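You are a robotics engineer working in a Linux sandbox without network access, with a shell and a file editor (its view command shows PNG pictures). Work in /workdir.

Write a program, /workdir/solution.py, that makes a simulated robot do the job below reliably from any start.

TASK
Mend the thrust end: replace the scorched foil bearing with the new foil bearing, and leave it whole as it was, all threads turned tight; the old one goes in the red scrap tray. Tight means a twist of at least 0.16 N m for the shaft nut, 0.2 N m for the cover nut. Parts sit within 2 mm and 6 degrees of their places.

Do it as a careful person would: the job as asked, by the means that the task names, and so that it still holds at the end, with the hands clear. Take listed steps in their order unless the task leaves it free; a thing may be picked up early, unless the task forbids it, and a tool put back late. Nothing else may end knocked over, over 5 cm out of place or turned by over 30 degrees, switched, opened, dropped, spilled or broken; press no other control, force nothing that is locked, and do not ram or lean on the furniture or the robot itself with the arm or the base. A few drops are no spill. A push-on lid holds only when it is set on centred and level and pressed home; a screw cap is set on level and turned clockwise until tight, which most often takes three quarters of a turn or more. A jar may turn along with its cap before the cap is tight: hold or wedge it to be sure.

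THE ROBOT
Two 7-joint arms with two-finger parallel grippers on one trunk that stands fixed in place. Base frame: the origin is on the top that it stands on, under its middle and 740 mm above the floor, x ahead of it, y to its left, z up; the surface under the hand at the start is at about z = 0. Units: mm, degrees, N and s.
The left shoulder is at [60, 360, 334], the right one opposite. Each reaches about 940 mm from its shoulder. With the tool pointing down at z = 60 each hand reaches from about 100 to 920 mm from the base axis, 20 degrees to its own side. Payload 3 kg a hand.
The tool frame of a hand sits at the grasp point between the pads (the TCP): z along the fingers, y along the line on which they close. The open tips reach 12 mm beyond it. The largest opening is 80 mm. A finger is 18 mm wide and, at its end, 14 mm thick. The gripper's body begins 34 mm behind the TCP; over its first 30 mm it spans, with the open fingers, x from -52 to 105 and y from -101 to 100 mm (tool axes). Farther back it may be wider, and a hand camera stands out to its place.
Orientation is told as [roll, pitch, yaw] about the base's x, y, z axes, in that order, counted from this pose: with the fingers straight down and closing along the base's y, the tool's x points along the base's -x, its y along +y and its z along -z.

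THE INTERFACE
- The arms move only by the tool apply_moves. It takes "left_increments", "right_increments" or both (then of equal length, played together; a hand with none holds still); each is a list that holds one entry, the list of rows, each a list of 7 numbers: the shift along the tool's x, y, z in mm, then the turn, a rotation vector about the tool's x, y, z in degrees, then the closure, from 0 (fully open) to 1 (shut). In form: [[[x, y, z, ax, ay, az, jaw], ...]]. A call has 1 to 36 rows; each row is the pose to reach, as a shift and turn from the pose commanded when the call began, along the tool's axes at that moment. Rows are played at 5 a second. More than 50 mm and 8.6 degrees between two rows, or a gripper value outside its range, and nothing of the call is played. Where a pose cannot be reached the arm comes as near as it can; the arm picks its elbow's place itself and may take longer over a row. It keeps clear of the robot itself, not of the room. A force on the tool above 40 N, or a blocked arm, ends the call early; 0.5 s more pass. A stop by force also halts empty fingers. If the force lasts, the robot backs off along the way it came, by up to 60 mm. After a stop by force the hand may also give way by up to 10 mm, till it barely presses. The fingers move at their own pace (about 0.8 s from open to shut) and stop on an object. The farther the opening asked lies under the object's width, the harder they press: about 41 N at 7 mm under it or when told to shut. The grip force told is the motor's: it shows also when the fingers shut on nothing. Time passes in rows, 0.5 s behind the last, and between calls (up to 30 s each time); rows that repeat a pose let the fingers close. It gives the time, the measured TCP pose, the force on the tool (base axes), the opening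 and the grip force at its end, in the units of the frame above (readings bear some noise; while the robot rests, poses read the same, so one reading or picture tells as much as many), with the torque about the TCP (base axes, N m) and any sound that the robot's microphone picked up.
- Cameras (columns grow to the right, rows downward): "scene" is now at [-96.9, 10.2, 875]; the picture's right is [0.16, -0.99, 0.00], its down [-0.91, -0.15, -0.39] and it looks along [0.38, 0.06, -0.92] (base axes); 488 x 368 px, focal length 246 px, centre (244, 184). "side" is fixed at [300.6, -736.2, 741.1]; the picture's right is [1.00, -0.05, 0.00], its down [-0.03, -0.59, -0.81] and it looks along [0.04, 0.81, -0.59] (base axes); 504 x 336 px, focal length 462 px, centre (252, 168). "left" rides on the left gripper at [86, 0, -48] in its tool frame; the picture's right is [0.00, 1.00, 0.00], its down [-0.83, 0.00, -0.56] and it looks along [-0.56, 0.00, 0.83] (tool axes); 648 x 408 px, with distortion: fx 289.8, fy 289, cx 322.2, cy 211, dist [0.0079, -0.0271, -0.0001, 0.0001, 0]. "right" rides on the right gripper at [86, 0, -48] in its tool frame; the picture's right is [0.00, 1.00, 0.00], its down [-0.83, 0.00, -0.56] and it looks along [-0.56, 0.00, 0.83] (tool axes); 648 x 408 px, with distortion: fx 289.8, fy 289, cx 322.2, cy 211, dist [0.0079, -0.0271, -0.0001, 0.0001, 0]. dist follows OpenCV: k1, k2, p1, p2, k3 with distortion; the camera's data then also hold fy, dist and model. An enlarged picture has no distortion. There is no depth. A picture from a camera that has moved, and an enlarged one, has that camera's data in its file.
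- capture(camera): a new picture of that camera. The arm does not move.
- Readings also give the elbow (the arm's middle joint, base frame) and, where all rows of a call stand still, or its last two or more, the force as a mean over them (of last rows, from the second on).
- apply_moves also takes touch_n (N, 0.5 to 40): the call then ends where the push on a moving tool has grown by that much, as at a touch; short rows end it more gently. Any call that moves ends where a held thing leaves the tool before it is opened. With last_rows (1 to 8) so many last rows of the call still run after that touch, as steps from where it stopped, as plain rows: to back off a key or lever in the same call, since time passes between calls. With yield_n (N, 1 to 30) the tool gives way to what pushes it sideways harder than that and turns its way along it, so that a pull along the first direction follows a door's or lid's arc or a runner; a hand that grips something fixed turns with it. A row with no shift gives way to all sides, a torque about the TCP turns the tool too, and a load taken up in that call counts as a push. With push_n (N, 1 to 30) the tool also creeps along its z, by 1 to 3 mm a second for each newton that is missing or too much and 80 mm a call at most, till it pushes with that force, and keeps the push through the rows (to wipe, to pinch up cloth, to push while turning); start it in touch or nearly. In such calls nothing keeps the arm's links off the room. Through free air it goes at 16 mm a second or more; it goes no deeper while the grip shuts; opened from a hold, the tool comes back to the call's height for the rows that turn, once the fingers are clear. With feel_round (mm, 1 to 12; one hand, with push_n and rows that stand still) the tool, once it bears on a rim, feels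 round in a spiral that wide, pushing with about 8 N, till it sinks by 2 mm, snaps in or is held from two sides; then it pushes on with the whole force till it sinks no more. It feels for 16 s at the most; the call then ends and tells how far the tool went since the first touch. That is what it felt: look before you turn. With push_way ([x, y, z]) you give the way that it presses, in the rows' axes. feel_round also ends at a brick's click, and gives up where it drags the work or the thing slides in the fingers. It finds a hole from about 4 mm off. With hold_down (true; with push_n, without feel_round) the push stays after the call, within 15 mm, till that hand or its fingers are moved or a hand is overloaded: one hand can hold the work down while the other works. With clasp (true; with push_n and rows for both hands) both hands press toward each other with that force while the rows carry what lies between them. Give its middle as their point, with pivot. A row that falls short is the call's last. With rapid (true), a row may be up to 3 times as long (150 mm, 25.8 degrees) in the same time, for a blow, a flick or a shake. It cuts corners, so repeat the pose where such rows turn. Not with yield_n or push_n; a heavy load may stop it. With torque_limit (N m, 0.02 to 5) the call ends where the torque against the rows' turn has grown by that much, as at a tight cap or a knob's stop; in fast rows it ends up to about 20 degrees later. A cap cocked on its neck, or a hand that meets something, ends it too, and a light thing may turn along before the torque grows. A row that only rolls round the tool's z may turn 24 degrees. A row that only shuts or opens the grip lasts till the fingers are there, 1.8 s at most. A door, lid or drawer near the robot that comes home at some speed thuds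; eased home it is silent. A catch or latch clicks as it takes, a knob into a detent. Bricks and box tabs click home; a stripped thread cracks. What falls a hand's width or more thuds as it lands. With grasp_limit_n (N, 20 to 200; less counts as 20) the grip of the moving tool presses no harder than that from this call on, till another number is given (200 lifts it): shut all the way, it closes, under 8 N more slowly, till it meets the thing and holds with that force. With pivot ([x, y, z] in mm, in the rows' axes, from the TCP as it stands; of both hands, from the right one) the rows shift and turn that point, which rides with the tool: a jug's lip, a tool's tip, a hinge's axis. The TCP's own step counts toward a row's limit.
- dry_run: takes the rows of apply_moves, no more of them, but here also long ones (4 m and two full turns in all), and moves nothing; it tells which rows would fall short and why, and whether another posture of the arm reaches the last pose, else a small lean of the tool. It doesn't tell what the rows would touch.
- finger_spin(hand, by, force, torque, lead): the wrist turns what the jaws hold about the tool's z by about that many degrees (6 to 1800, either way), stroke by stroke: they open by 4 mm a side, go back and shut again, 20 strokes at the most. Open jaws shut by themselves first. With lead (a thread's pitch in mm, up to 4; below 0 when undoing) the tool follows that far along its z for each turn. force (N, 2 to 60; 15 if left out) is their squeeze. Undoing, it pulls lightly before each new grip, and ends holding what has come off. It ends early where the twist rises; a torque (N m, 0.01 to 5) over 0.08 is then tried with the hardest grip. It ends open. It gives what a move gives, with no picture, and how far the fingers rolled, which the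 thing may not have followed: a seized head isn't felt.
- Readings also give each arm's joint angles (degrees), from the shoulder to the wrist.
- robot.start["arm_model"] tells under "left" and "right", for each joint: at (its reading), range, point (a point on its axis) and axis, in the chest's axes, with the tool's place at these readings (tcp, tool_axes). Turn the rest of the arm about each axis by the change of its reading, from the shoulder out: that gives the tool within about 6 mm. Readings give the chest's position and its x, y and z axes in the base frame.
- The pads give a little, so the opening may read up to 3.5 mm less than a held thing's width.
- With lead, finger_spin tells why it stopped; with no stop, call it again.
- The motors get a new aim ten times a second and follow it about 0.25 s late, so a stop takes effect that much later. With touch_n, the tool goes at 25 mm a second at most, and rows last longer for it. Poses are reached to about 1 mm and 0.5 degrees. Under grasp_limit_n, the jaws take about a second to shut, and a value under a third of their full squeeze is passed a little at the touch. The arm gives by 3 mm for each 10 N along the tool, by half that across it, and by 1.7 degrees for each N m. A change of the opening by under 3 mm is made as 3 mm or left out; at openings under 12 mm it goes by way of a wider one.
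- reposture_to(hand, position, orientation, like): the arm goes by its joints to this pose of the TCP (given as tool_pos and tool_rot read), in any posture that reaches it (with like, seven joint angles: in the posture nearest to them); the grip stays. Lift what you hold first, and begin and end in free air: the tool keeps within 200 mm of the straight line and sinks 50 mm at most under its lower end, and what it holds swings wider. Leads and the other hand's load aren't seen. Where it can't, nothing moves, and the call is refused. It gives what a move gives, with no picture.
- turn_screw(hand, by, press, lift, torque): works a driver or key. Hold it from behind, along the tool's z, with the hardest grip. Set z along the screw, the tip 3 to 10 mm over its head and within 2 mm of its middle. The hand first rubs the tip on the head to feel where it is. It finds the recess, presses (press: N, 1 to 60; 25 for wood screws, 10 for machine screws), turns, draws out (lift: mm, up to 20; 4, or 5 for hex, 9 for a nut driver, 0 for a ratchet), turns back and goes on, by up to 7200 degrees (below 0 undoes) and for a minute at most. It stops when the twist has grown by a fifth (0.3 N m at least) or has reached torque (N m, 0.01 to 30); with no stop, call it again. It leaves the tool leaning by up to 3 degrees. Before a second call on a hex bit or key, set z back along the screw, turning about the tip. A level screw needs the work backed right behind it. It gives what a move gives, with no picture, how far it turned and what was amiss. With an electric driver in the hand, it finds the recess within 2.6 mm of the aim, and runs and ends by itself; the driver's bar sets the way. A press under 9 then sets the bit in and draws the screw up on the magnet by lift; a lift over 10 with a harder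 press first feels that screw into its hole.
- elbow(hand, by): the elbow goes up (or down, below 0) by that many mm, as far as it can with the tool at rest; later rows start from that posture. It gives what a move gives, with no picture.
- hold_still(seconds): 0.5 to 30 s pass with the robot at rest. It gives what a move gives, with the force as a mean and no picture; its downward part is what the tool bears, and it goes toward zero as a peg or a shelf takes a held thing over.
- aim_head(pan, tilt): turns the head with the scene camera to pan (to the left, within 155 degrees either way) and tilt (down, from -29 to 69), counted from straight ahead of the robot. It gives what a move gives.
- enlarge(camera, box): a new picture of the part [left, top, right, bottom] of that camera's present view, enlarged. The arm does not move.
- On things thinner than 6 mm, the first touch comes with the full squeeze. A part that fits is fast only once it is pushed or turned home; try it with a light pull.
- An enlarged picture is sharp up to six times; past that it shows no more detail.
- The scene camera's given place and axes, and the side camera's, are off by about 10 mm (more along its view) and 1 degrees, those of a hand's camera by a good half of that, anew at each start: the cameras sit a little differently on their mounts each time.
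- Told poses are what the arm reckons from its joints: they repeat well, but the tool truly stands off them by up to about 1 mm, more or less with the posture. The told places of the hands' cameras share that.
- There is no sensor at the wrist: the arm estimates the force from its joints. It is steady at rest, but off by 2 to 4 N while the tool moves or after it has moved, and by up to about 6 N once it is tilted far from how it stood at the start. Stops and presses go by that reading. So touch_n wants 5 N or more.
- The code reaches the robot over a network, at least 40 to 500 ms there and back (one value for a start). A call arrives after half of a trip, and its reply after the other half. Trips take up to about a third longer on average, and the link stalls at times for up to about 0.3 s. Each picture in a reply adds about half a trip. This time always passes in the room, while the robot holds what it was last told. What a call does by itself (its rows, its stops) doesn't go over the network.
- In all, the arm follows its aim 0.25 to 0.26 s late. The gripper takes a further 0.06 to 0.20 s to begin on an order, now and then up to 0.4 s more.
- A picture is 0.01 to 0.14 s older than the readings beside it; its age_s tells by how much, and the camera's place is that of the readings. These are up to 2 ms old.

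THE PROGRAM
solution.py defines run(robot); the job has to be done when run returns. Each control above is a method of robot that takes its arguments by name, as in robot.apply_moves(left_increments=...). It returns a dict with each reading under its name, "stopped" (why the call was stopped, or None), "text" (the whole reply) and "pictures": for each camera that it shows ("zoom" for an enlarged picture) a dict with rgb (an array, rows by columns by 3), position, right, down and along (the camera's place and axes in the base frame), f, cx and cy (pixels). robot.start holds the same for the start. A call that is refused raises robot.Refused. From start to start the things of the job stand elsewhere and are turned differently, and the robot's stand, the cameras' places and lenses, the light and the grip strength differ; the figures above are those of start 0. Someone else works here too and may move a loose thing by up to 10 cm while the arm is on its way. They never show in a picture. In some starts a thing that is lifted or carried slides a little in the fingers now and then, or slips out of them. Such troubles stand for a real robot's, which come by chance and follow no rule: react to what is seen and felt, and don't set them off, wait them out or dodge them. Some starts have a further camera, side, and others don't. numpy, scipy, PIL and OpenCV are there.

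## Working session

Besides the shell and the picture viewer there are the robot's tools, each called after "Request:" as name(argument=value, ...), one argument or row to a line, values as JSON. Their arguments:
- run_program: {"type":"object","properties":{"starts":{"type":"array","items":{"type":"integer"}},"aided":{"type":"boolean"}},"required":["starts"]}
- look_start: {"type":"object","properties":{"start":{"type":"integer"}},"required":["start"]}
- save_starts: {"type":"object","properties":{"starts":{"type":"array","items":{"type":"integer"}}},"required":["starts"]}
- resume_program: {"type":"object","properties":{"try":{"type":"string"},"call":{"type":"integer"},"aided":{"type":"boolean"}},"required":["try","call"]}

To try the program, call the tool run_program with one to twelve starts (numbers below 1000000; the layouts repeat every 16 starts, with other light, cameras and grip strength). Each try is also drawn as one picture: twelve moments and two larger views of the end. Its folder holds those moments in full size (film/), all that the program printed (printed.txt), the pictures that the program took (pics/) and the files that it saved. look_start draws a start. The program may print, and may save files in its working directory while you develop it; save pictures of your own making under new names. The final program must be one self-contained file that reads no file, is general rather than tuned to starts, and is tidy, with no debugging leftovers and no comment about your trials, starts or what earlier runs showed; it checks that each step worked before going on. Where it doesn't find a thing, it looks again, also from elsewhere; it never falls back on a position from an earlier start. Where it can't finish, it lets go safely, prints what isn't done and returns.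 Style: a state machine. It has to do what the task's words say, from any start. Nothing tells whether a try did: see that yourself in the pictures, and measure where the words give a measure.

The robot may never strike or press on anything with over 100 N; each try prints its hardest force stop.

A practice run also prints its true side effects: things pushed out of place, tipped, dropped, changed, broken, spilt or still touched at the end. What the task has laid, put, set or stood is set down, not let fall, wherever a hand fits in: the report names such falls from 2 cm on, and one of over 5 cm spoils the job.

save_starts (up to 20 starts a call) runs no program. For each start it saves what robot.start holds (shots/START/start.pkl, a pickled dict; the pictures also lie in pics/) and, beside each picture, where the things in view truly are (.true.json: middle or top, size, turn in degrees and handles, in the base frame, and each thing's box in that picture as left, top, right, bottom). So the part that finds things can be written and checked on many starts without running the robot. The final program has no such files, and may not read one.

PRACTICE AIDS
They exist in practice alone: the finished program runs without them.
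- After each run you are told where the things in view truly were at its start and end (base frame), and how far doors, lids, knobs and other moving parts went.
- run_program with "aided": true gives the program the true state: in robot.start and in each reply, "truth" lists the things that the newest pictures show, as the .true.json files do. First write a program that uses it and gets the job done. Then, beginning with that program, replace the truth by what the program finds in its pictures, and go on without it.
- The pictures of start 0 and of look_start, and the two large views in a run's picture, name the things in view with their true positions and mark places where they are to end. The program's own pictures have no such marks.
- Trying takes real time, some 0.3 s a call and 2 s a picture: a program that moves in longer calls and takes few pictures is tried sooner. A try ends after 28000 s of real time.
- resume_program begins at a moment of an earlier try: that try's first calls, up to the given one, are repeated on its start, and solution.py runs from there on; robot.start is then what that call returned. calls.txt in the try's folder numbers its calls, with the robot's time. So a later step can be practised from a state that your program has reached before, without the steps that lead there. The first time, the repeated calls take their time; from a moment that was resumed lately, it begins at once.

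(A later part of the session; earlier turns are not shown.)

Request:
run_program(
  starts=[64,65,66,67,68,69,70,71,72,73,74,75],
  aided=false,
)

```text
start 64: the program ran to its end; ended at 928 s after 464 calls; force stops 0; side effects: none; picture: runs/028_start64/film.png
truly, at the start (base frame, mm): new foil bearing middle [301.0, -141.0, 15.0], turned 56.0 degrees; thrust cover middle [260.0, -30.0, 110.0], turned -90.0 degrees; cover nut middle [260.0, 23.0, 135.0], turned -90.0 degrees; cover nut middle [260.0, -83.0, 135.0], turned -90.0 degrees; thrust scrap top [205.0, 213.0, 4.0], turned -76.0 degrees; leaflet middle [552.0, 11.0, 133.0], turned -92.0 degrees
truly, at the end (base frame, mm): new foil bearing middle [260.0, -30.0, 69.0], turned 95.0 degrees; thrust cover middle [260.0, -29.0, 110.0], turned -90.0 degrees; cover nut middle [260.0, 23.0, 136.0], turned -59.0 degrees; cover nut middle [260.0, -83.0, 136.0], turned -42.0 degrees; scorched foil bearing middle [205.0, 214.0, 19.0], turned -80.0 degrees; thrust scrap top [205.0, 213.0, 4.0], turned -76.0 degrees; leaflet middle [552.0, 11.0, 133.0], turned -92.0 degrees; red scrap tray middle [205.0, 213.0, 18.0], turned -76.0 degrees; size fifty lip seal middle [75.0, -230.0, 5.0], turned -79.0 degrees
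The bearing is replaced and all threads are tight.

start 65: the program ran to its end; ended at 1145 s after 552 calls; force stops 0; side effects: none; picture: runs/028_start65/film.png
truly, at the start (base frame, mm): new foil bearing middle [155.0, 93.0, 15.0], turned -50.0 degrees; thrust cover middle [310.0, 20.0, 110.0], turned -90.0 degrees; cover nut middle [310.0, 73.0, 135.0], turned -90.0 degrees; cover nut middle [310.0, -33.0, 135.0], turned -90.0 degrees; thrust scrap top [300.0, 340.0, 4.0], turned -90.0 degrees; leaflet middle [616.0, 35.0, 133.0], turned -94.0 degrees; red scrap tray middle [300.0, 340.0, 18.0], turned -90.0 degrees
truly, at the end (base frame, mm): new foil bearing middle [310.0, 20.0, 69.0], turned -61.0 degrees; thrust cover middle [310.0, 21.0, 110.0], turned -90.0 degrees; cover nut middle [310.0, 73.0, 136.0], turned 36.0 degrees; cover nut middle [310.0, -33.0, 136.0], turned 55.0 degrees; scorched foil bearing middle [300.0, 339.0, 19.0], turned 0.0 degrees; thrust scrap top [300.0, 340.0, 4.0], turned -90.0 degrees; leaflet middle [616.0, 35.0, 133.0], turned -94.0 degrees; size fifty lip seal middle [125.0, -180.0, 5.0], turned -79.0 degrees; red scrap tray middle [300.0, 340.0, 18.0], turned -90.0 degrees
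fetch (cover): it is not where it was
The bearing is replaced and all threads are tight.

start 66: the program ran to its end; ended at 1084 s after 547 calls; force stops 0; side effects: none; picture: runs/028_start66/film.png
truly, at the start (base frame, mm): new foil bearing middle [117.0, 48.0, 15.0], turned -20.0 degrees; thrust cover middle [260.0, -30.0, 110.0], turned -90.0 degrees; cover nut middle [260.0, 23.0, 135.0], turned -90.0 degrees; cover nut middle [260.0, -83.0, 135.0], turned -90.0 degrees; thrust scrap top [250.0, 290.0, 4.0], turned -90.0 degrees; leaflet middle [549.0, -28.0, 133.0], turned -94.0 degrees
truly, at the end (base frame, mm): new foil bearing middle [260.0, -30.0, 69.0], turned -30.0 degrees; thrust cover middle [260.0, -30.0, 110.0], turned -90.0 degrees; cover nut middle [260.0, 23.0, 136.0], turned -106.0 degrees; cover nut middle [260.0, -83.0, 135.0], turned -119.0 degrees; scorched foil bearing middle [250.0, 290.0, 19.0], turned 0.0 degrees; thrust scrap top [250.0, 290.0, 4.0], turned -90.0 degrees; leaflet middle [549.0, -28.0, 133.0], turned -94.0 degrees; size fifty lip seal middle [75.0, -230.0, 5.0], turned -79.0 degrees; red scrap tray middle [250.0, 290.0, 18.0], turned -90.0 degrees
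stow (left cover nut): the held thing left the tool
fetch (cover): it is not where it was
The bearing is replaced and all threads are tight.

start 67: the program ran to its end; ended at 921 s after 465 calls; force stops 0; side effects: none; picture: runs/028_start67/film.png
truly, at the start (base frame, mm): new foil bearing middle [248.0, 130.0, 15.0], turned 146.0 degrees; thrust cover middle [260.0, -30.0, 110.0], turned -90.0 degrees; cover nut middle [260.0, 23.0, 135.0], turned -90.0 degrees; cover nut middle [260.0, -83.0, 135.0], turned -90.0 degrees; thrust scrap top [250.0, 290.0, 4.0], turned -90.0 degrees; leaflet middle [527.0, 80.0, 133.0], turned -105.0 degrees; red scrap tray middle [250.0, 290.0, 18.0], turned -90.0 degrees
truly, at the end (base frame, mm): new foil bearing middle [260.0, -30.0, 69.0], turned 140.0 degrees; thrust cover middle [259.0, -30.0, 110.0], turned -90.0 degrees; cover nut middle [260.0, 23.0, 136.0], turned -94.0 degrees; cover nut middle [260.0, -83.0, 136.0], turned 43.0 degrees; scorched foil bearing middle [249.0, 288.0, 19.0], turned -70.0 degrees; thrust scrap top [250.0, 290.0, 4.0], turned -90.0 degrees; leaflet middle [527.0, 80.0, 133.0], turned -105.0 degrees; size fifty lip seal middle [75.0, -230.0, 5.0], turned -79.0 degrees; red scrap tray middle [250.0, 290.0, 18.0], turned -90.0 degrees
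The bearing is replaced and all threads are tight.

start 68: the program ran to its end; ended at 1263 s after 550 calls; force stops 0; side effects: none; picture: runs/028_start68/film.png
truly, at the start (base frame, mm): new foil bearing middle [150.0, 51.0, 15.0], turned -27.0 degrees; thrust cover middle [310.0, 20.0, 110.0], turned -90.0 degrees; cover nut middle [310.0, 73.0, 135.0], turned -90.0 degrees; cover nut middle [310.0, -33.0, 135.0], turned -90.0 degrees; thrust scrap top [325.0, 202.0, 4.0], turned 55.0 degrees; leaflet middle [541.0, 5.0, 133.0], turned -86.0 degrees; red scrap tray middle [325.0, 202.0, 18.0], turned 55.0 degrees
truly, at the end (base frame, mm): new foil bearing middle [310.0, 20.0, 69.0], turned -27.0 degrees; thrust cover middle [311.0, 20.0, 110.0], turned -90.0 degrees; cover nut middle [310.0, 73.0, 136.0], turned 25.0 degrees; cover nut middle [310.0, -33.0, 135.0], turned -165.0 degrees; scorched foil bearing middle [324.0, 201.0, 19.0], turned -41.0 degrees; thrust scrap top [325.0, 202.0, 4.0], turned 55.0 degrees; leaflet middle [541.0, 5.0, 133.0], turned -86.0 degrees; red scrap tray middle [325.0, 202.0, 18.0], turned 55.0 degrees; size fifty lip seal middle [125.0, -180.0, 5.0], turned -79.0 degrees
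fetch (cover): it is not where it was
The bearing is replaced and all threads are tight.

start 69: the program ran to its end; ended at 1232 s after 533 calls; force stops 1, the hardest at 40 N; side effects: none; picture: runs/028_start69/film.png
truly, at the start (base frame, mm): new foil bearing middle [233.0, 168.0, 15.0], turned -86.0 degrees; thrust cover middle [310.0, 20.0, 110.0], turned -90.0 degrees; cover nut middle [310.0, 73.0, 135.0], turned -90.0 degrees; cover nut middle [310.0, -33.0, 135.0], turned -90.0 degrees; thrust scrap top [300.0, 340.0, 4.0], turned -90.0 degrees; leaflet middle [520.0, -72.0, 133.0], turned -96.0 degrees; red scrap tray middle [300.0, 340.0, 18.0], turned -90.0 degrees
truly, at the end (base frame, mm): new foil bearing middle [310.0, 20.0, 69.0], turned -62.0 degrees; thrust cover middle [309.0, 20.0, 110.0], turned -90.0 degrees; cover nut middle [310.0, 73.0, 135.0], turned 8.0 degrees; cover nut middle [310.0, -33.0, 136.0], turned -2.0 degrees; scorched foil bearing middle [300.0, 339.0, 19.0], turned 0.0 degrees; thrust scrap top [300.0, 340.0, 4.0], turned -90.0 degrees; leaflet middle [520.0, -72.0, 133.0], turned -96.0 degrees; size fifty lip seal middle [125.0, -180.0, 5.0], turned -79.0 degrees; red scrap tray middle [300.0, 340.0, 18.0], turned -90.0 degrees
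fetch (runner): it is not where it was
The bearing is replaced and all threads are tight.

start 70: the program ran to its end; ended at 1117 s after 508 calls; force stops 1, the hardest at 40 N; side effects: none; picture: runs/028_start70/film.png
truly, at the start (base frame, mm): new foil bearing middle [120.0, 21.0, 15.0], turned 111.0 degrees; thrust cover middle [260.0, -30.0, 110.0], turned -90.0 degrees; cover nut middle [260.0, 23.0, 135.0], turned -90.0 degrees; cover nut middle [260.0, -83.0, 135.0], turned -90.0 degrees; thrust scrap top [250.0, 290.0, 4.0], turned -90.0 degrees; leaflet middle [484.0, -114.0, 133.0], turned -102.0 degrees
truly, at the end (base frame, mm): new foil bearing middle [260.0, -30.0, 69.0], turned 76.0 degrees; thrust cover middle [260.0, -29.0, 110.0], turned -90.0 degrees; cover nut middle [260.0, 23.0, 136.0], turned 14.0 degrees; cover nut middle [260.0, -83.0, 136.0], turned 53.0 degrees; scorched foil bearing middle [251.0, 291.0, 19.0], turned -67.0 degrees; thrust scrap top [250.0, 290.0, 4.0], turned -90.0 degrees; leaflet middle [484.0, -114.0, 133.0], turned -102.0 degrees; size fifty lip seal middle [75.0, -230.0, 5.0], turned -79.0 degrees; red scrap tray middle [250.0, 290.0, 18.0], turned -90.0 degrees
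lift_off (scorched bearing): the held thing left the tool
tighten (right cover nut): the force on the tool passed its limit at 40 N
The bearing is replaced and all threads are tight.

start 71: the program ran to its end; ended at 1116 s after 522 calls; force stops 0; side effects: none; picture: runs/028_start71/film.png
truly, at the start (base frame, mm): new foil bearing middle [123.0, 151.0, 15.0], turned 60.0 degrees; thrust cover middle [260.0, -30.0, 110.0], turned -90.0 degrees; cover nut middle [260.0, 23.0, 135.0], turned -90.0 degrees; cover nut middle [260.0, -83.0, 135.0], turned -90.0 degrees; thrust scrap top [250.0, 290.0, 4.0], turned -90.0 degrees; leaflet middle [494.0, -35.0, 133.0], turned -102.0 degrees; red scrap tray middle [250.0, 290.0, 18.0], turned -90.0 degrees
truly, at the end (base frame, mm): new foil bearing middle [260.0, -30.0, 69.0], turned 41.0 degrees; thrust cover middle [260.0, -30.0, 110.0], turned -90.0 degrees; cover nut middle [260.0, 23.0, 136.0], turned 73.0 degrees; cover nut middle [260.0, -83.0, 135.0], turned -91.0 degrees; scorched foil bearing middle [251.0, 289.0, 19.0], turned -64.0 degrees; thrust scrap top [250.0, 290.0, 4.0], turned -90.0 degrees; leaflet middle [494.0, -35.0, 133.0], turned -102.0 degrees; size fifty lip seal middle [75.0, -230.0, 5.0], turned -79.0 degrees; red scrap tray middle [250.0, 290.0, 18.0], turned -90.0 degrees
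fetch (runner): it is not where it was
The bearing is replaced and all threads are tight.

start 72: the program ran to its end; ended at 1008 s after 481 calls; force stops 2, the hardest at 47 N; side effects: none; picture: runs/028_start72/film.png
truly, at the start (base frame, mm): new foil bearing middle [255.0, -188.0, 15.0], turned 33.0 degrees; thrust cover middle [260.0, -30.0, 110.0], turned -90.0 degrees; cover nut middle [260.0, 23.0, 135.0], turned -90.0 degrees; cover nut middle [260.0, -83.0, 135.0], turned -90.0 degrees; thrust scrap top [250.0, 290.0, 4.0], turned -90.0 degrees; leaflet middle [561.0, -31.0, 133.0], turned -86.0 degrees
truly, at the end (base frame, mm): new foil bearing middle [260.0, -30.0, 69.0], turned -155.0 degrees; thrust cover middle [260.0, -30.0, 110.0], turned -90.0 degrees; cover nut middle [260.0, 23.0, 136.0], turned -31.0 degrees; cover nut middle [260.0, -83.0, 135.0], turned -108.0 degrees; scorched foil bearing middle [252.0, 290.0, 19.0], turned 0.0 degrees; thrust scrap top [250.0, 290.0, 4.0], turned -90.0 degrees; leaflet middle [561.0, -31.0, 133.0], turned -86.0 degrees; size fifty lip seal middle [75.0, -230.0, 5.0], turned -79.0 degrees; red scrap tray middle [250.0, 290.0, 18.0], turned -90.0 degrees
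The bearing is replaced and all threads are tight.

start 73: the program ran to its end; ended at 1395 s after 641 calls; force stops 0; side effects: none; picture: runs/028_start73/film.png
truly, at the start (base frame, mm): new foil bearing middle [223.0, 107.0, 15.0], turned -119.0 degrees; thrust cover middle [310.0, -30.0, 110.0], turned -90.0 degrees; cover nut middle [310.0, 23.0, 135.0], turned -90.0 degrees; cover nut middle [310.0, -83.0, 135.0], turned -90.0 degrees; thrust scrap top [346.0, 134.0, 4.0], turned 102.0 degrees; leaflet middle [614.0, -18.0, 133.0], turned -95.0 degrees
truly, at the end (base frame, mm): new foil bearing middle [310.0, -30.0, 69.0], turned -145.0 degrees; thrust cover middle [309.0, -30.0, 110.0], turned -90.0 degrees; cover nut middle [310.0, 23.0, 136.0], turned -52.0 degrees; cover nut middle [310.0, -83.0, 136.0], turned -60.0 degrees; scorched foil bearing middle [344.0, 133.0, 19.0], turned -171.0 degrees; thrust scrap top [344.0, 135.0, 4.0], turned 101.0 degrees; red scrap tray middle [344.0, 135.0, 18.0], turned 101.0 degrees; leaflet middle [614.0, -18.0, 133.0], turned -95.0 degrees; size fifty lip seal middle [125.0, -230.0, 5.0], turned -79.0 degrees
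stow (shaft nut): the held thing left the tool
stow (shaft nut): the held thing left the tool
fetch (shaft nut): it is not where it was
seat (cover): the held thing left the tool
The bearing is replaced and all threads are tight.

start 74: the program ran to its end; ended at 1278 s after 522 calls; force stops 0; side effects: none; picture: runs/028_start74/film.png
truly, at the start (base frame, mm): new foil bearing middle [178.0, 190.0, 15.0], turned -164.0 degrees; thrust cover middle [310.0, 20.0, 110.0], turned -90.0 degrees; cover nut middle [310.0, 73.0, 135.0], turned -90.0 degrees; cover nut middle [310.0, -33.0, 135.0], turned -90.0 degrees; thrust scrap top [300.0, 340.0, 4.0], turned -90.0 degrees; leaflet middle [535.0, 120.0, 133.0], turned -94.0 degrees; red scrap tray middle [300.0, 340.0, 18.0], turned -90.0 degrees
truly, at the end (base frame, mm): new foil bearing middle [311.0, 20.0, 69.0], turned -175.0 degrees; thrust cover middle [311.0, 20.0, 110.0], turned -90.0 degrees; cover nut middle [310.0, 73.0, 136.0], turned 81.0 degrees; cover nut middle [310.0, -33.0, 135.0], turned 92.0 degrees; scorched foil bearing middle [302.0, 340.0, 19.0], turned 0.0 degrees; thrust scrap top [300.0, 340.0, 4.0], turned -90.0 degrees; leaflet middle [535.0, 120.0, 133.0], turned -94.0 degrees; size fifty lip seal middle [125.0, -180.0, 5.0], turned -79.0 degrees; red scrap tray middle [300.0, 340.0, 18.0], turned -90.0 degrees
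fetch (right cover nut): it is not where it was
The bearing is replaced and all threads are tight.

start 75: the program ran to its end; ended at 1110 s after 473 calls; force stops 0; side effects: none; picture: runs/028_start75/film.png
truly, at the start (base frame, mm): new foil bearing middle [154.0, 126.0, 15.0], turned 170.0 degrees; thrust cover middle [310.0, 120.0, 110.0], turned -90.0 degrees; cover nut middle [310.0, 173.0, 135.0], turned -90.0 degrees; cover nut middle [310.0, 67.0, 135.0], turned -90.0 degrees; thrust scrap top [300.0, 440.0, 4.0], turned -90.0 degrees; leaflet middle [585.0, 173.0, 133.0], turned -100.0 degrees; red scrap tray middle [300.0, 440.0, 18.0], turned -90.0 degrees
truly, at the end (base frame, mm): new foil bearing middle [310.0, 120.0, 69.0], turned 169.0 degrees; thrust cover middle [311.0, 120.0, 110.0], turned -90.0 degrees; cover nut middle [310.0, 173.0, 136.0], turned 44.0 degrees; cover nut middle [310.0, 67.0, 135.0], turned -152.0 degrees; scorched foil bearing middle [300.0, 449.0, 19.0], turned -113.0 degrees; thrust scrap top [300.0, 440.0, 4.0], turned -90.0 degrees; leaflet middle [585.0, 173.0, 133.0], turned -100.0 degrees; size fifty lip seal middle [125.0, -80.0, 5.0], turned -79.0 degrees; red scrap tray middle [300.0, 440.0, 18.0], turned -90.0 degrees
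The bearing is replaced and all threads are tight.
```

```bash
cd /workdir && cp solution.py dev/solution_028.py && cp -r dev/src dev/src_v6 && ls runs/028_start64 | head -20 && cat dev/tight.py && head -c 1200 runs/028_start64/calls.txt && echo ... && tail -n 5 runs/028_start64/calls.txt | cut -c1-400
```

```text
calls.txt
film
film.png
pics
printed.txt
solution.py
import sys,glob,re
for d in sorted(glob.glob(f'/workdir/runs/{sys.argv[1]}_start*'),key=lambda x:int(x.split('start')[1])):
    T=open(d+'/log.txt').read()
    for blk in T.split('\n== '):
        if blk.startswith('TIGHTEN'):
            z=[float(m) for m in re.findall(r'fit \w+ \[\s*\S+\s+\S+\s+([\d.]+)',blk)]
            tz=re.findall(r'n=1\d .* Tz (\S+) w \S+ g (\S+)',blk); y=re.findall(r'truth (?:cover|shaft) nut \[(\S+), (\S+), (1\d\d)\S+ .* yaw (\S+)',blk)
            print(d.split('_')[-1],blk.split(' t ')[0][8:13],'z',' '.join(f'{v:.1f}' for v in z),'| Tz',' '.join(t for t,g in tz[-6:]),'g',tz[-2][1] if len(tz)>1 else '','yaw',[a[3] for a in y[-4:]])
1 7.0 s apply_moves
2 7.1 s dry_run
3 10.8 s apply_moves
4 10.9 s capture
5 11.0 s dry_run
6 14.7 s apply_moves
7 14.8 s capture
8 14.9 s dry_run
9 19.0 s apply_moves
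10 19.1 s capture
11 19.2 s dry_run
12 22.7 s apply_moves
13 22.8 s capture
14 22.9 s dry_run
15 25.2 s apply_moves
16 25.3 s capture
17 25.3 s dry_run
18 28.7 s apply_moves
19 28.8 s capture
20 28.9 s dry_run
21 34.6 s apply_moves
22 34.6 s capture
23 43.8 s apply_moves
24 43.8 s enlarge
25 44.7 s dry_run
26 49.5 s apply_moves
27 49.5 s enlarge
28 49.6 s dry_run
29 53.0 s apply_moves
30 53.0 s enlarge
31 53.1 s dry_run
32 56.3 s apply_moves
33 56.3 s enlarge
34 56.4 s dry_run
35 59.6 s apply_moves
36 59.7 s enlarge
37 59.8 s dry_run
38 63.1 s apply_moves
39 63.2 s enlarge
40 63.3 s dry_run
41 67.7 s apply_moves
42 67.7 s enlarge
43 78.9 s apply_moves
44 82.5 s apply_moves
45 82.5 s enlarge
46 83.6 s apply_moves
47 86.2 s apply_moves
48 86.2 s dry_run
49 86.2 s dry_run
50 87.8 s apply_moves
51 91.6 s apply_moves
52 95.7 s apply_moves
53 95.8 s enlarge
54 99.9 s apply_moves
55 104.0 s apply_moves
56 104.1 s enlarge
57 108.0 s apply_moves
58 112.3 s apply_moves
59 112.4 s enlarge
60 116.2 s apply_moves
61 120.0 s apply_...
460 924.4 s apply_moves
461 924.7 s enlarge
462 926.0 s apply_moves
463 926.1 s dry_run
464 927.9 s apply_moves
```

View /workdir/runs/028_start73/film.png

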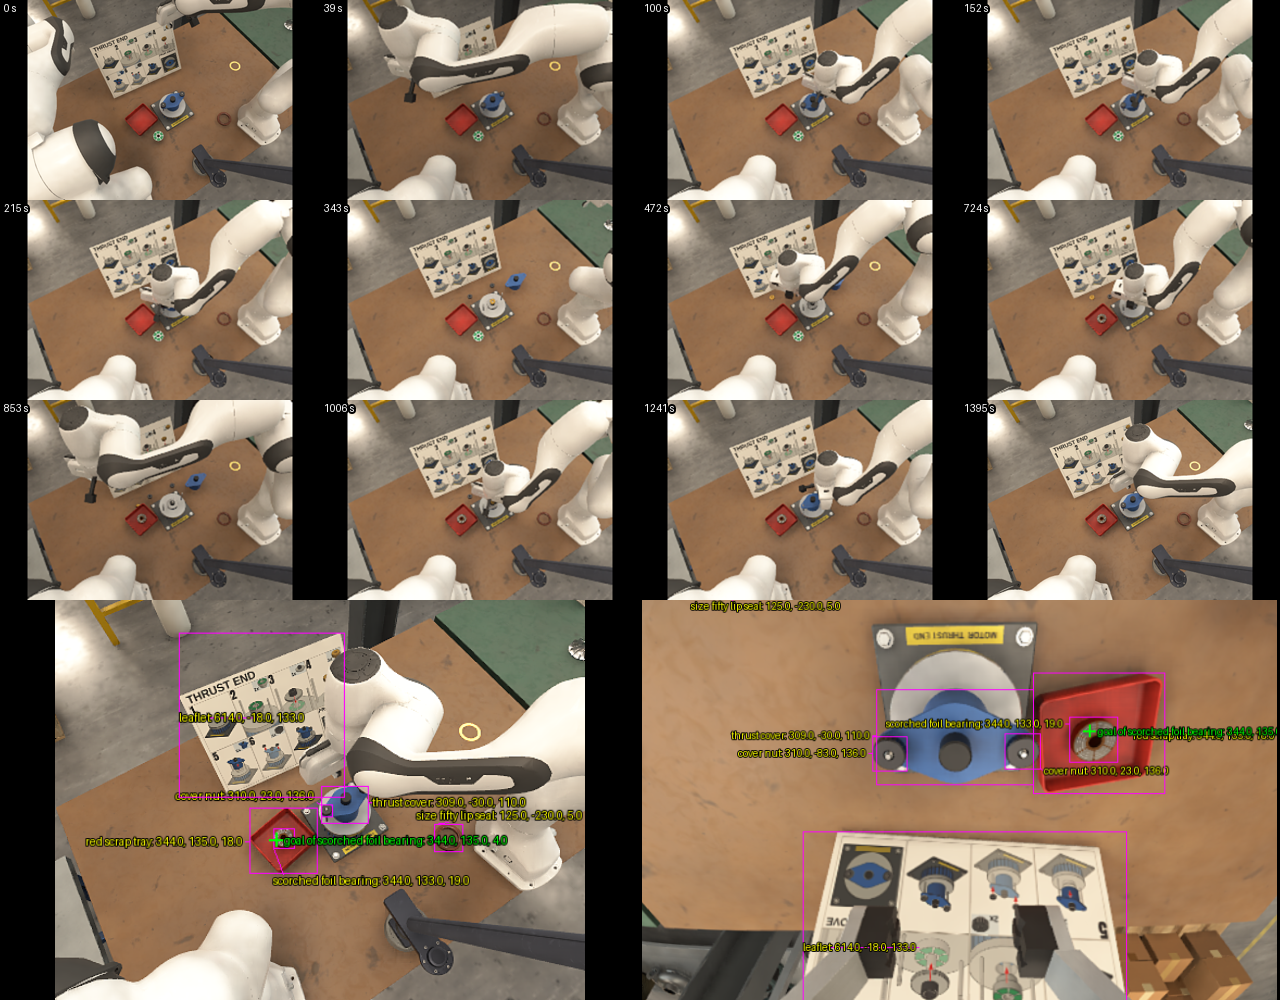

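```bash
cd /workdir
cat dev/t15.py; cat dev/lg.sh; cat dev/drop.py; cat dev/tail.py; cat dev/ed.py; cat dev/base.py
```

```text
exec(open('/workdir/dev/base.py').read())
class Fake:
    class Refused(Exception): pass
    def __init__(s,n): s.start=pickle.load(open(f'/workdir/shots/{n}/start.pkl','rb'))
    def dry_run(s,**k): return dict(text="every row is in reach")
def mkjob(run):
    d=glob.glob(f'/workdir/runs/{run}')[0]; r=pickle.load(open(d+'/room.pkl','rb')); j=Job(Fake(int(run.split('start')[1])%16)); R=j.room
    R.bare,R.unknown=r['bare'],r['unknown'].astype(np.float32)
    for k,v in r['frames'].items(): setattr(R,k,Frame(*v))
    for p in j.strip_order: p.frame=j.seat_of(p)
    m=re.search(r'== MAP.*?fit NEW_BEARING \[([^\]]*)\]',open(d+'/log.txt').read(),re.S); j.new.frame=Frame([float(v) for v in m[1].split()]); j.new.status=LOOSE
    j.left.parked=True; return j
if __name__=='__main__':
  for run in sys.argv[1:]:
    j=mkjob(run); out=[]
    for p in j.strip_order[:5]:
        pl=next(j.room.free_spots(p,[j.right],j.cover if p in j.nuts else None)); p.frame=Frame(pl); p.status=LOOSE; out.append(f'{p.name.split()[0]} {pl[:2]}')
    print(run,*out)
  j=mkjob(sys.argv[1]); 
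  for p in (j.cover,j.shaft_nut,j.runner,j.new):
    for tilt in p.shape.tilts:
        p.frame=p.shape.postures(np.array([380,-280.,0]),[tilt])[0 if tilt in(0,180) else 4]; p.status=LOOSE; t=time.time()
        pose=j.grasp_pose(p)
        if pose is None: print(p.name,tilt,None); continue
        arm=j.right; arm.tool=Frame(pose[:3],tool_axes(pose)); arm.aim=pose; j.take_up(p,p.frame)
        poses,tilts=j.layings(p,np.array([380,-280.,0]),PITCHES); u=p.shape.unrest(tilts); k=u.argmin()
        print(p.name,tilt,p.grip,pose,'->',round(tilts[k]),f'{time.time()-t:.1f}s'); arm.load=None; arm.aim=at_height(pose,300)
    p.status=LOST
#!/bin/bash
# usage: lg.sh rundir fromcall tocall
awk -v a=$2 -v b=$3 '/^[0-9]+ /{n=$1} n>=a && n<=b' /workdir/runs/$1/log.txt | grep -v "^T0\|   err \| dry . [0-9]* ok" | sed -e "s/{'camera': 'right', 'box': .*//" -e 's/, / /g' -e 's/ span .*//' -e 's/stopped in row/row/; s/(right hand): //; s/the force on the tool changed by as much.*/TOUCH/; s/; the commanded pose.*//' -e 's/  */ /g' | cut -c1-${4:-170}


# ---- development only: drop things on purpose to practise the recovery
MOST_STEPS = 900
_plan = Job.plan
_BUDGET = Counter()
def _sabotage(job):
    arm, part, room, rng = job.arm, job.part, job.room, job.rng
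    near_post = gap(arm.aim, room.fixture.place) < 80
    if near_post or part is job.old:
        for place in room.free_spots(part, [arm], job.cover if part in job.nuts and job.cover.status in ON_POST else None):
            poses, _ = job.layings(part, place, [0]); goal = room.choose(arm, poses, 0, part.grip.opening, tries=5)
            if goal is not None: break
        goal[2] += 45
    else:
        goal = room.choose(arm, job.seatings(part, job.yaws_on_post(part)), 0, part.grip.opening, FIXTURE_TOP)
        goal[2] += max(part.entry, SHAFT_TOP) - part.rest + 16
    poses = arm.path(arm.aim, room.route(arm, goal), 30, 8.2)
    k = int(rng.integers(1, len(poses))); kind = "plain"
    if rng.random() < TILTED:
        for _ in range(12):
            p = poses[int(rng.integers(1, len(poses)))].copy()
            p[4:] = rng.uniform(25, 70) * direction(rng.uniform(0, 360))[:2]
            p[2] = room.clear_heights(arm, p[None])[0] + rng.uniform(10, 50)
            if gap(p, room.fixture.place) > 100 and arm.reaches(room.route(arm, p)):
                job.travel(p); poses, k, kind = [p] * 4, 0, "tilted"; break
    while k > 30:
        arm.play(poses[:20]); poses, k = poses[20:], k - 20
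    poses = (poses + poses[-1:] * 4)[:k + 3]
    rows = arm.rows(poses)
    for row in rows[arm.name + "_increments"][0][k:]: row[6] = max(1 - (part.grip.width + 12) / 80, 0)
    _log("DROP", part.name, kind, "at", poses[k])
    arm.read(job.robot.apply_moves(**rows)); arm.aim = arm.pose.copy()
    if kind == "tilted":
        up = at_height(arm.aim, arm.aim[2] + 60); arm.opening = arm.width; arm.load = None; arm.move(up); arm.load = part
    arm.read(job.robot.apply_moves(**{arm.name + "_increments": [[[0, 0, 0, 0, 0, 0, 1]] * 2]})); arm.opening = 0
    job.resume = State.PLAN
    return State.RECOVER
def _pl(job):
    state = _plan(job)
    if state in (State.STOW, State.SEAT, State.SCRAP) and not job.part.askew and job.arm is job.right:
        key = (job.part, job.old.status in ON_POST)
        if _BUDGET[key] < (job.part.name in STRIP if key[1] else DROPS.get(job.part.name, 1)) and (job.part.name in DROPS):
            _BUDGET[key] += 1
            job.troubles.clear()
            return _sabotage(job)
    return state
Job.plan = _pl
DROPS = {"new bearing": 1, "runner": 1, "cover": 1, "left cover nut": 1}; STRIP = ["cover"]; _CAP = 2500
_HOOKS.append(lambda job, robot: setattr(job, "rng", np.random.default_rng(int(abs(robot.start["right_tool_pos"][0] * 77 + robot.start["left_tool_pos"][1] * 13)) + SEED)))
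SEED, TILTED = 2, 0.4


# ---- development only: logging
import pickle as _pickle, re as _re, time as _time, traceback as _tb
np.set_printoptions(precision=2, suppress=True, linewidth=200)
_LOG = open("log.txt", "w"); _T = {}
def _log(*a):
    print(*a, file=_LOG, flush=True)
class _Proxy:
    def __init__(s, robot):
        s._r = robot; s.start = robot.start; s.Refused = robot.Refused; s.n = 0; s.t = 0; s.job = None; s.seen = []
        for t in robot.start.get("truth", []): _log("T0", t)
    def __getattr__(s, name):
        f = getattr(s._r, name)
        def call(**k):
            s.n += 1
            try: r = f(**k)
            except s.Refused as e:
                _log(s.n, name, "REFUSED", str(e)[:200]); raise
            h = "left" if "left_increments" in k or k.get("camera") == "left" else "right"
            opts = {a: b for a, b in k.items() if "increments" not in a}
            rows = k.get(h + "_increments", [[]])[0]
            if name == "dry_run":
                _log(s.n, "dry", h[0], len(rows), "ok" if "every row" in r["text"] else r["text"][:200].replace("\n", " "))
            elif h + "_tool_pos" in r and name in ("apply_moves", "hold_still", "reposture_to"):
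                s.t = r["time_s"]
                ex = [l[:170] for l in r["text"].split("\n") if not _re.match(r"(time_s|left_|right_|chest|head pan|left joints|right joints|stops so far)", l)]
                _log(s.n, f"t={s.t}", h[0], f"n={len(rows)}", opts or "", "p", r[h + "_tool_pos"], r[h + "_tool_rot"], "F", r[h + "_contact_force"], "Tz", r[h + "_ft_torque"][2], "w", r[h + "_gripper_width"], "g", r[h + "_grip_force"], ex or "", "q", [round(v) for v in r[h + "_joint angles"]])
            else:
                _log(s.n, name, opts)
                part = s.job.part; s.seen = r.get("truth", []) + [t for t in s.seen if t["name"] not in [u["name"] for u in r.get("truth", [])]]
                for t in r.get("truth", []):
                    if t["name"] in _T and not any(k in t["name"] for k in ("nut", "bearing", "runner", "cover")) and t.get("centre") and (np.abs(np.subtract(t["centre"], _T[t["name"]]["centre"])).max() > 1.5):
                        _log("!! MOVED", t["name"], _T[t["name"]]["centre"], t["centre"])
                    _T[t["name"]] = t
                    if part and (part.name.split()[-1] in t["name"] and part.name.split()[-2:][0] in t["name"]):
                        _log("      truth", t["name"], t.get("centre"), t.get("foot_top_z"), "yaw", t["yaw"], "tilt", t.get("tilt"))
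            return r
        return call
_NAMES = {id(v): k for k, v in list(globals().items()) if isinstance(v, Shape)}
_fit = fit
def fit(views, shape, guesses, span, axes=np.eye(3)):
    t = _time.process_time(); f, sc = _fit(views, shape, guesses, span, axes)
    _log("      fit", _NAMES[id(shape)], f.place, f"yaw {f.yaw:.1f} tilt {f.tilt:.1f} score {sc:.2f} moved", (f.place - guesses[0].place) @ axes, f"g{len(guesses)} {_time.process_time() - t:.1f}s", "span", list(span))
    return f, sc
_calibrate = calibrate
def calibrate(*a):
    m, f, miss = _calibrate(*a); _log("   CAL", m, f.place, f"{f.yaw:.2f} miss {miss:.2f}"); return m, f, miss
_move = Arm.move
def _mv(s, *g):
    _move(s, *g); _log("      err", s.pose - g[-1], "aim", s.aim - g[-1])
Arm.move = _mv
_step = Job.step
def _st(s, state):
    if state is not State.PLAN: _log("==", state.name, s.part.name if s.part else "", "t", s.robot.t, "real", round(_time.time() - s.t0))
    if s.robot.t > _CAP and state is State.PLAN:
        print("TIME CAP"); state = State.GIVE_UP
    return _step(s, state)
Job.step = _st
_print = print
def print(*a, **k):
    _print(*a, **k)
    if "file" not in k: _log("!!", *a)
_peaks = peaks
def peaks(scores, spacing, count):
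    r = _peaks(scores, spacing, count); _log("      peaks", *(f"({p[0]:.0f},{p[1]:.0f})={v:.2f}" for p, v in r)); return r
def _truth(s, part, mid):
    word = {"scorched bearing": "scorched", "new bearing": "new foil"}.get(part.name, part.name.replace("right ", "").replace("left ", ""))
    ts = [t for t in s.robot.seen if word in t["name"] and (word != "cover" or "nut" not in t["name"])]
    return min(ts, key=lambda t: gap(t["centre"], mid)) if ts else None
_search = Job.search
def _se(s):
    r = _search(s); part = s.part
    mid = part.frame.outward(part.shape.middle); t = _truth(s, part, mid)
    _log(f"LIES {part.name.split()[0][:5]}({mid[0]:.0f},{mid[1]:.0f},{mid[2]:.0f})t{part.frame.tilt:.0f}" + ("P" if part.status in ON_POST else "") + ("?" if t is None else "" if np.linalg.norm(t["centre"] - mid) < 3.5 and abs(t["tilt"] - part.frame.tilt) < 8 else f"WRONG{t['centre']}t{t['tilt']}"))
    return r
Job.search = _se
_examine = Job.examine
def _ex(s, part, place):
    _log("   examine", place); f, sc = _examine(s, part, place); mid = f.outward(part.shape.middle); t = _truth(s, part, mid)
    _log(f"   EXAM {part.name.split()[-1]} {sc:.2f}", "true" if t is not None and np.linalg.norm(t["centre"] - mid) < 5 else "false", mid, round(f.tilt)); return f, sc
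Job.examine = _ex
_grasp = Job.grasp_pose
def _gp(s, part):
    t = _time.process_time(); p = _grasp(s, part); _log("   GRASP", s.arm.name, p, tuple(part.grip), f"{_time.process_time() - t:.1f}s"); return p
Job.grasp_pose = _gp
_HOOKS = []; _CAP = 2200
def run(robot):
    p = _Proxy(robot); job = p.job = Job(p); job.t0 = _time.time()
    for hook in _HOOKS: hook(job, robot)
    try: job.run()
    except Exception:
        print(_tb.format_exc()[-900:])
    _print("t", p.t, "real", round(_time.time() - job.t0), "calls", p.n)
    _pickle.dump(dict(bare=job.room.bare, unknown=job.room.unknown.astype(np.int16), mount=job.right.mount, frames={k: (f.place, f.axes) for k, f in dict(fixture=job.room.fixture, tray=job.room.tray, easel=job.room.easel).items() if f}), open("room.pkl", "wb"))
def sub(f,old,new,count=1):
    p='/workdir/dev/src/'+f; s=open(p).read(); assert s.count(old)>=1,(f,old); assert count!=1 or s.count(old)==1,('ambiguous',old); open(p,'w').write(s.replace(old,new))
def between(f,a,b,new):
    p='/workdir/dev/src/'+f; s=open(p).read(); i=s.index(a); j=s.index(b,i+1); open(p,'w').write(s[:i]+new+s[j:])
J='60_job.py';R='50_room.py';A='40_arm.py';S='20_shapes.py';B='30_bench.py';V='10_view.py'
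import pickle, json, glob, sys, time, os
import numpy as np
np.set_printoptions(precision=2,suppress=True,linewidth=170)
for _f in sorted(glob.glob('/workdir/dev/src/*.py')): exec(compile(open(_f).read(),_f,'exec'))
def loadpic(path):
    d=json.load(open(path+'.json')); d['rgb']=cv2.imread(path+'.png')[:,:,::-1].copy(); return d
def toolof(pic):
    A=np.column_stack([pic[k] for k in('right','down','along')]); M=np.array([[0,1,0],[-.8264,0,-.5632],[-.5632,0,.8264]]).T
    R=Rotation.from_matrix(A@M.T).as_matrix(); return Frame(np.array(pic['position'])-R@[86,0,-48],R)
def draw(view,items,scale=1):
    im=cv2.resize(view.rgb[:,:,::-1].copy(),None,fx=scale,fy=scale)
    for shape,fr in items:
        for p in view.project(shape.outline(fr,view)[0]): cv2.circle(im,tuple(int(c) for c in np.round(((p+.5)*scale-.5)*16)),14,(255,0,255),-1,cv2.LINE_AA,4)
    return im
def sheet(ims,cols,name='a.png',W=None):
    W=W or 1920//cols; H=int(W*411/648); o=[]
    for i in ims:
        k=min(W/i.shape[1],H/i.shape[0]); i=cv2.resize(i,None,fx=k,fy=k,interpolation=cv2.INTER_AREA); b=np.zeros((H,W,3),np.uint8); b[:i.shape[0],:i.shape[1]]=i[:H,:W]; o.append(b)
    while len(o)%cols: o.append(np.zeros_like(o[0]))
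    cv2.imwrite('/workdir/pics/'+name,np.vstack([np.hstack(o[r:r+cols]) for r in range(0,len(o),cols)]))
sys.path.insert(0,'/workdir/dev'); from pic import files
import ast,re
def runviews(run,calls,arm='right'):
    """Views of these calls with the run's mount and the logged tool pose."""
    d=glob.glob(f'/workdir/runs/{run}')[0]; m=files(run); mount=pickle.load(open(d+'/room.pkl','rb'))['mount']; out={}
    for l in open(d+'/log.txt'):
        g=re.match(r'\d+ t=\S+ r .* p (\[.*?\]) (\[.*?\]) F .* w (\S+)',l)
        if g: pose=pose_of(Frame(eval(g[1]),Rotation.from_euler('xyz',eval(g[2]),degrees=True).as_matrix()@TOOL_DOWN),0); w=float(g[3])
        g=re.match(r'(\d+) (capture|enlarge)',l)
        if g and int(g[1]) in calls: out[int(g[1])]=View(loadpic(m[int(g[1])][:-4]),mount,pose,w)
    return [out[c] for c in calls]
def exams(run):
    """(calls, place, result line) of each examine in a run."""
    T=open(glob.glob(f'/workdir/runs/{run}')[0]+'/log.txt').read()
    for g in re.finditer(r'   examine \[(.*?)\](.*?)   EXAM ([^\n]*)',T,re.S):
        yield [int(x) for x in re.findall(r'\n(\d+) enlarge',g[2])][-2:], np.array(g[1].split(),float), g[3]
def truth0(run):
    d=glob.glob(f'/workdir/runs/{run}')[0]
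    return {t['name']:t for t in (ast.literal_eval(l[3:]) for l in open(d+'/log.txt') if l.startswith('T0'))}
```

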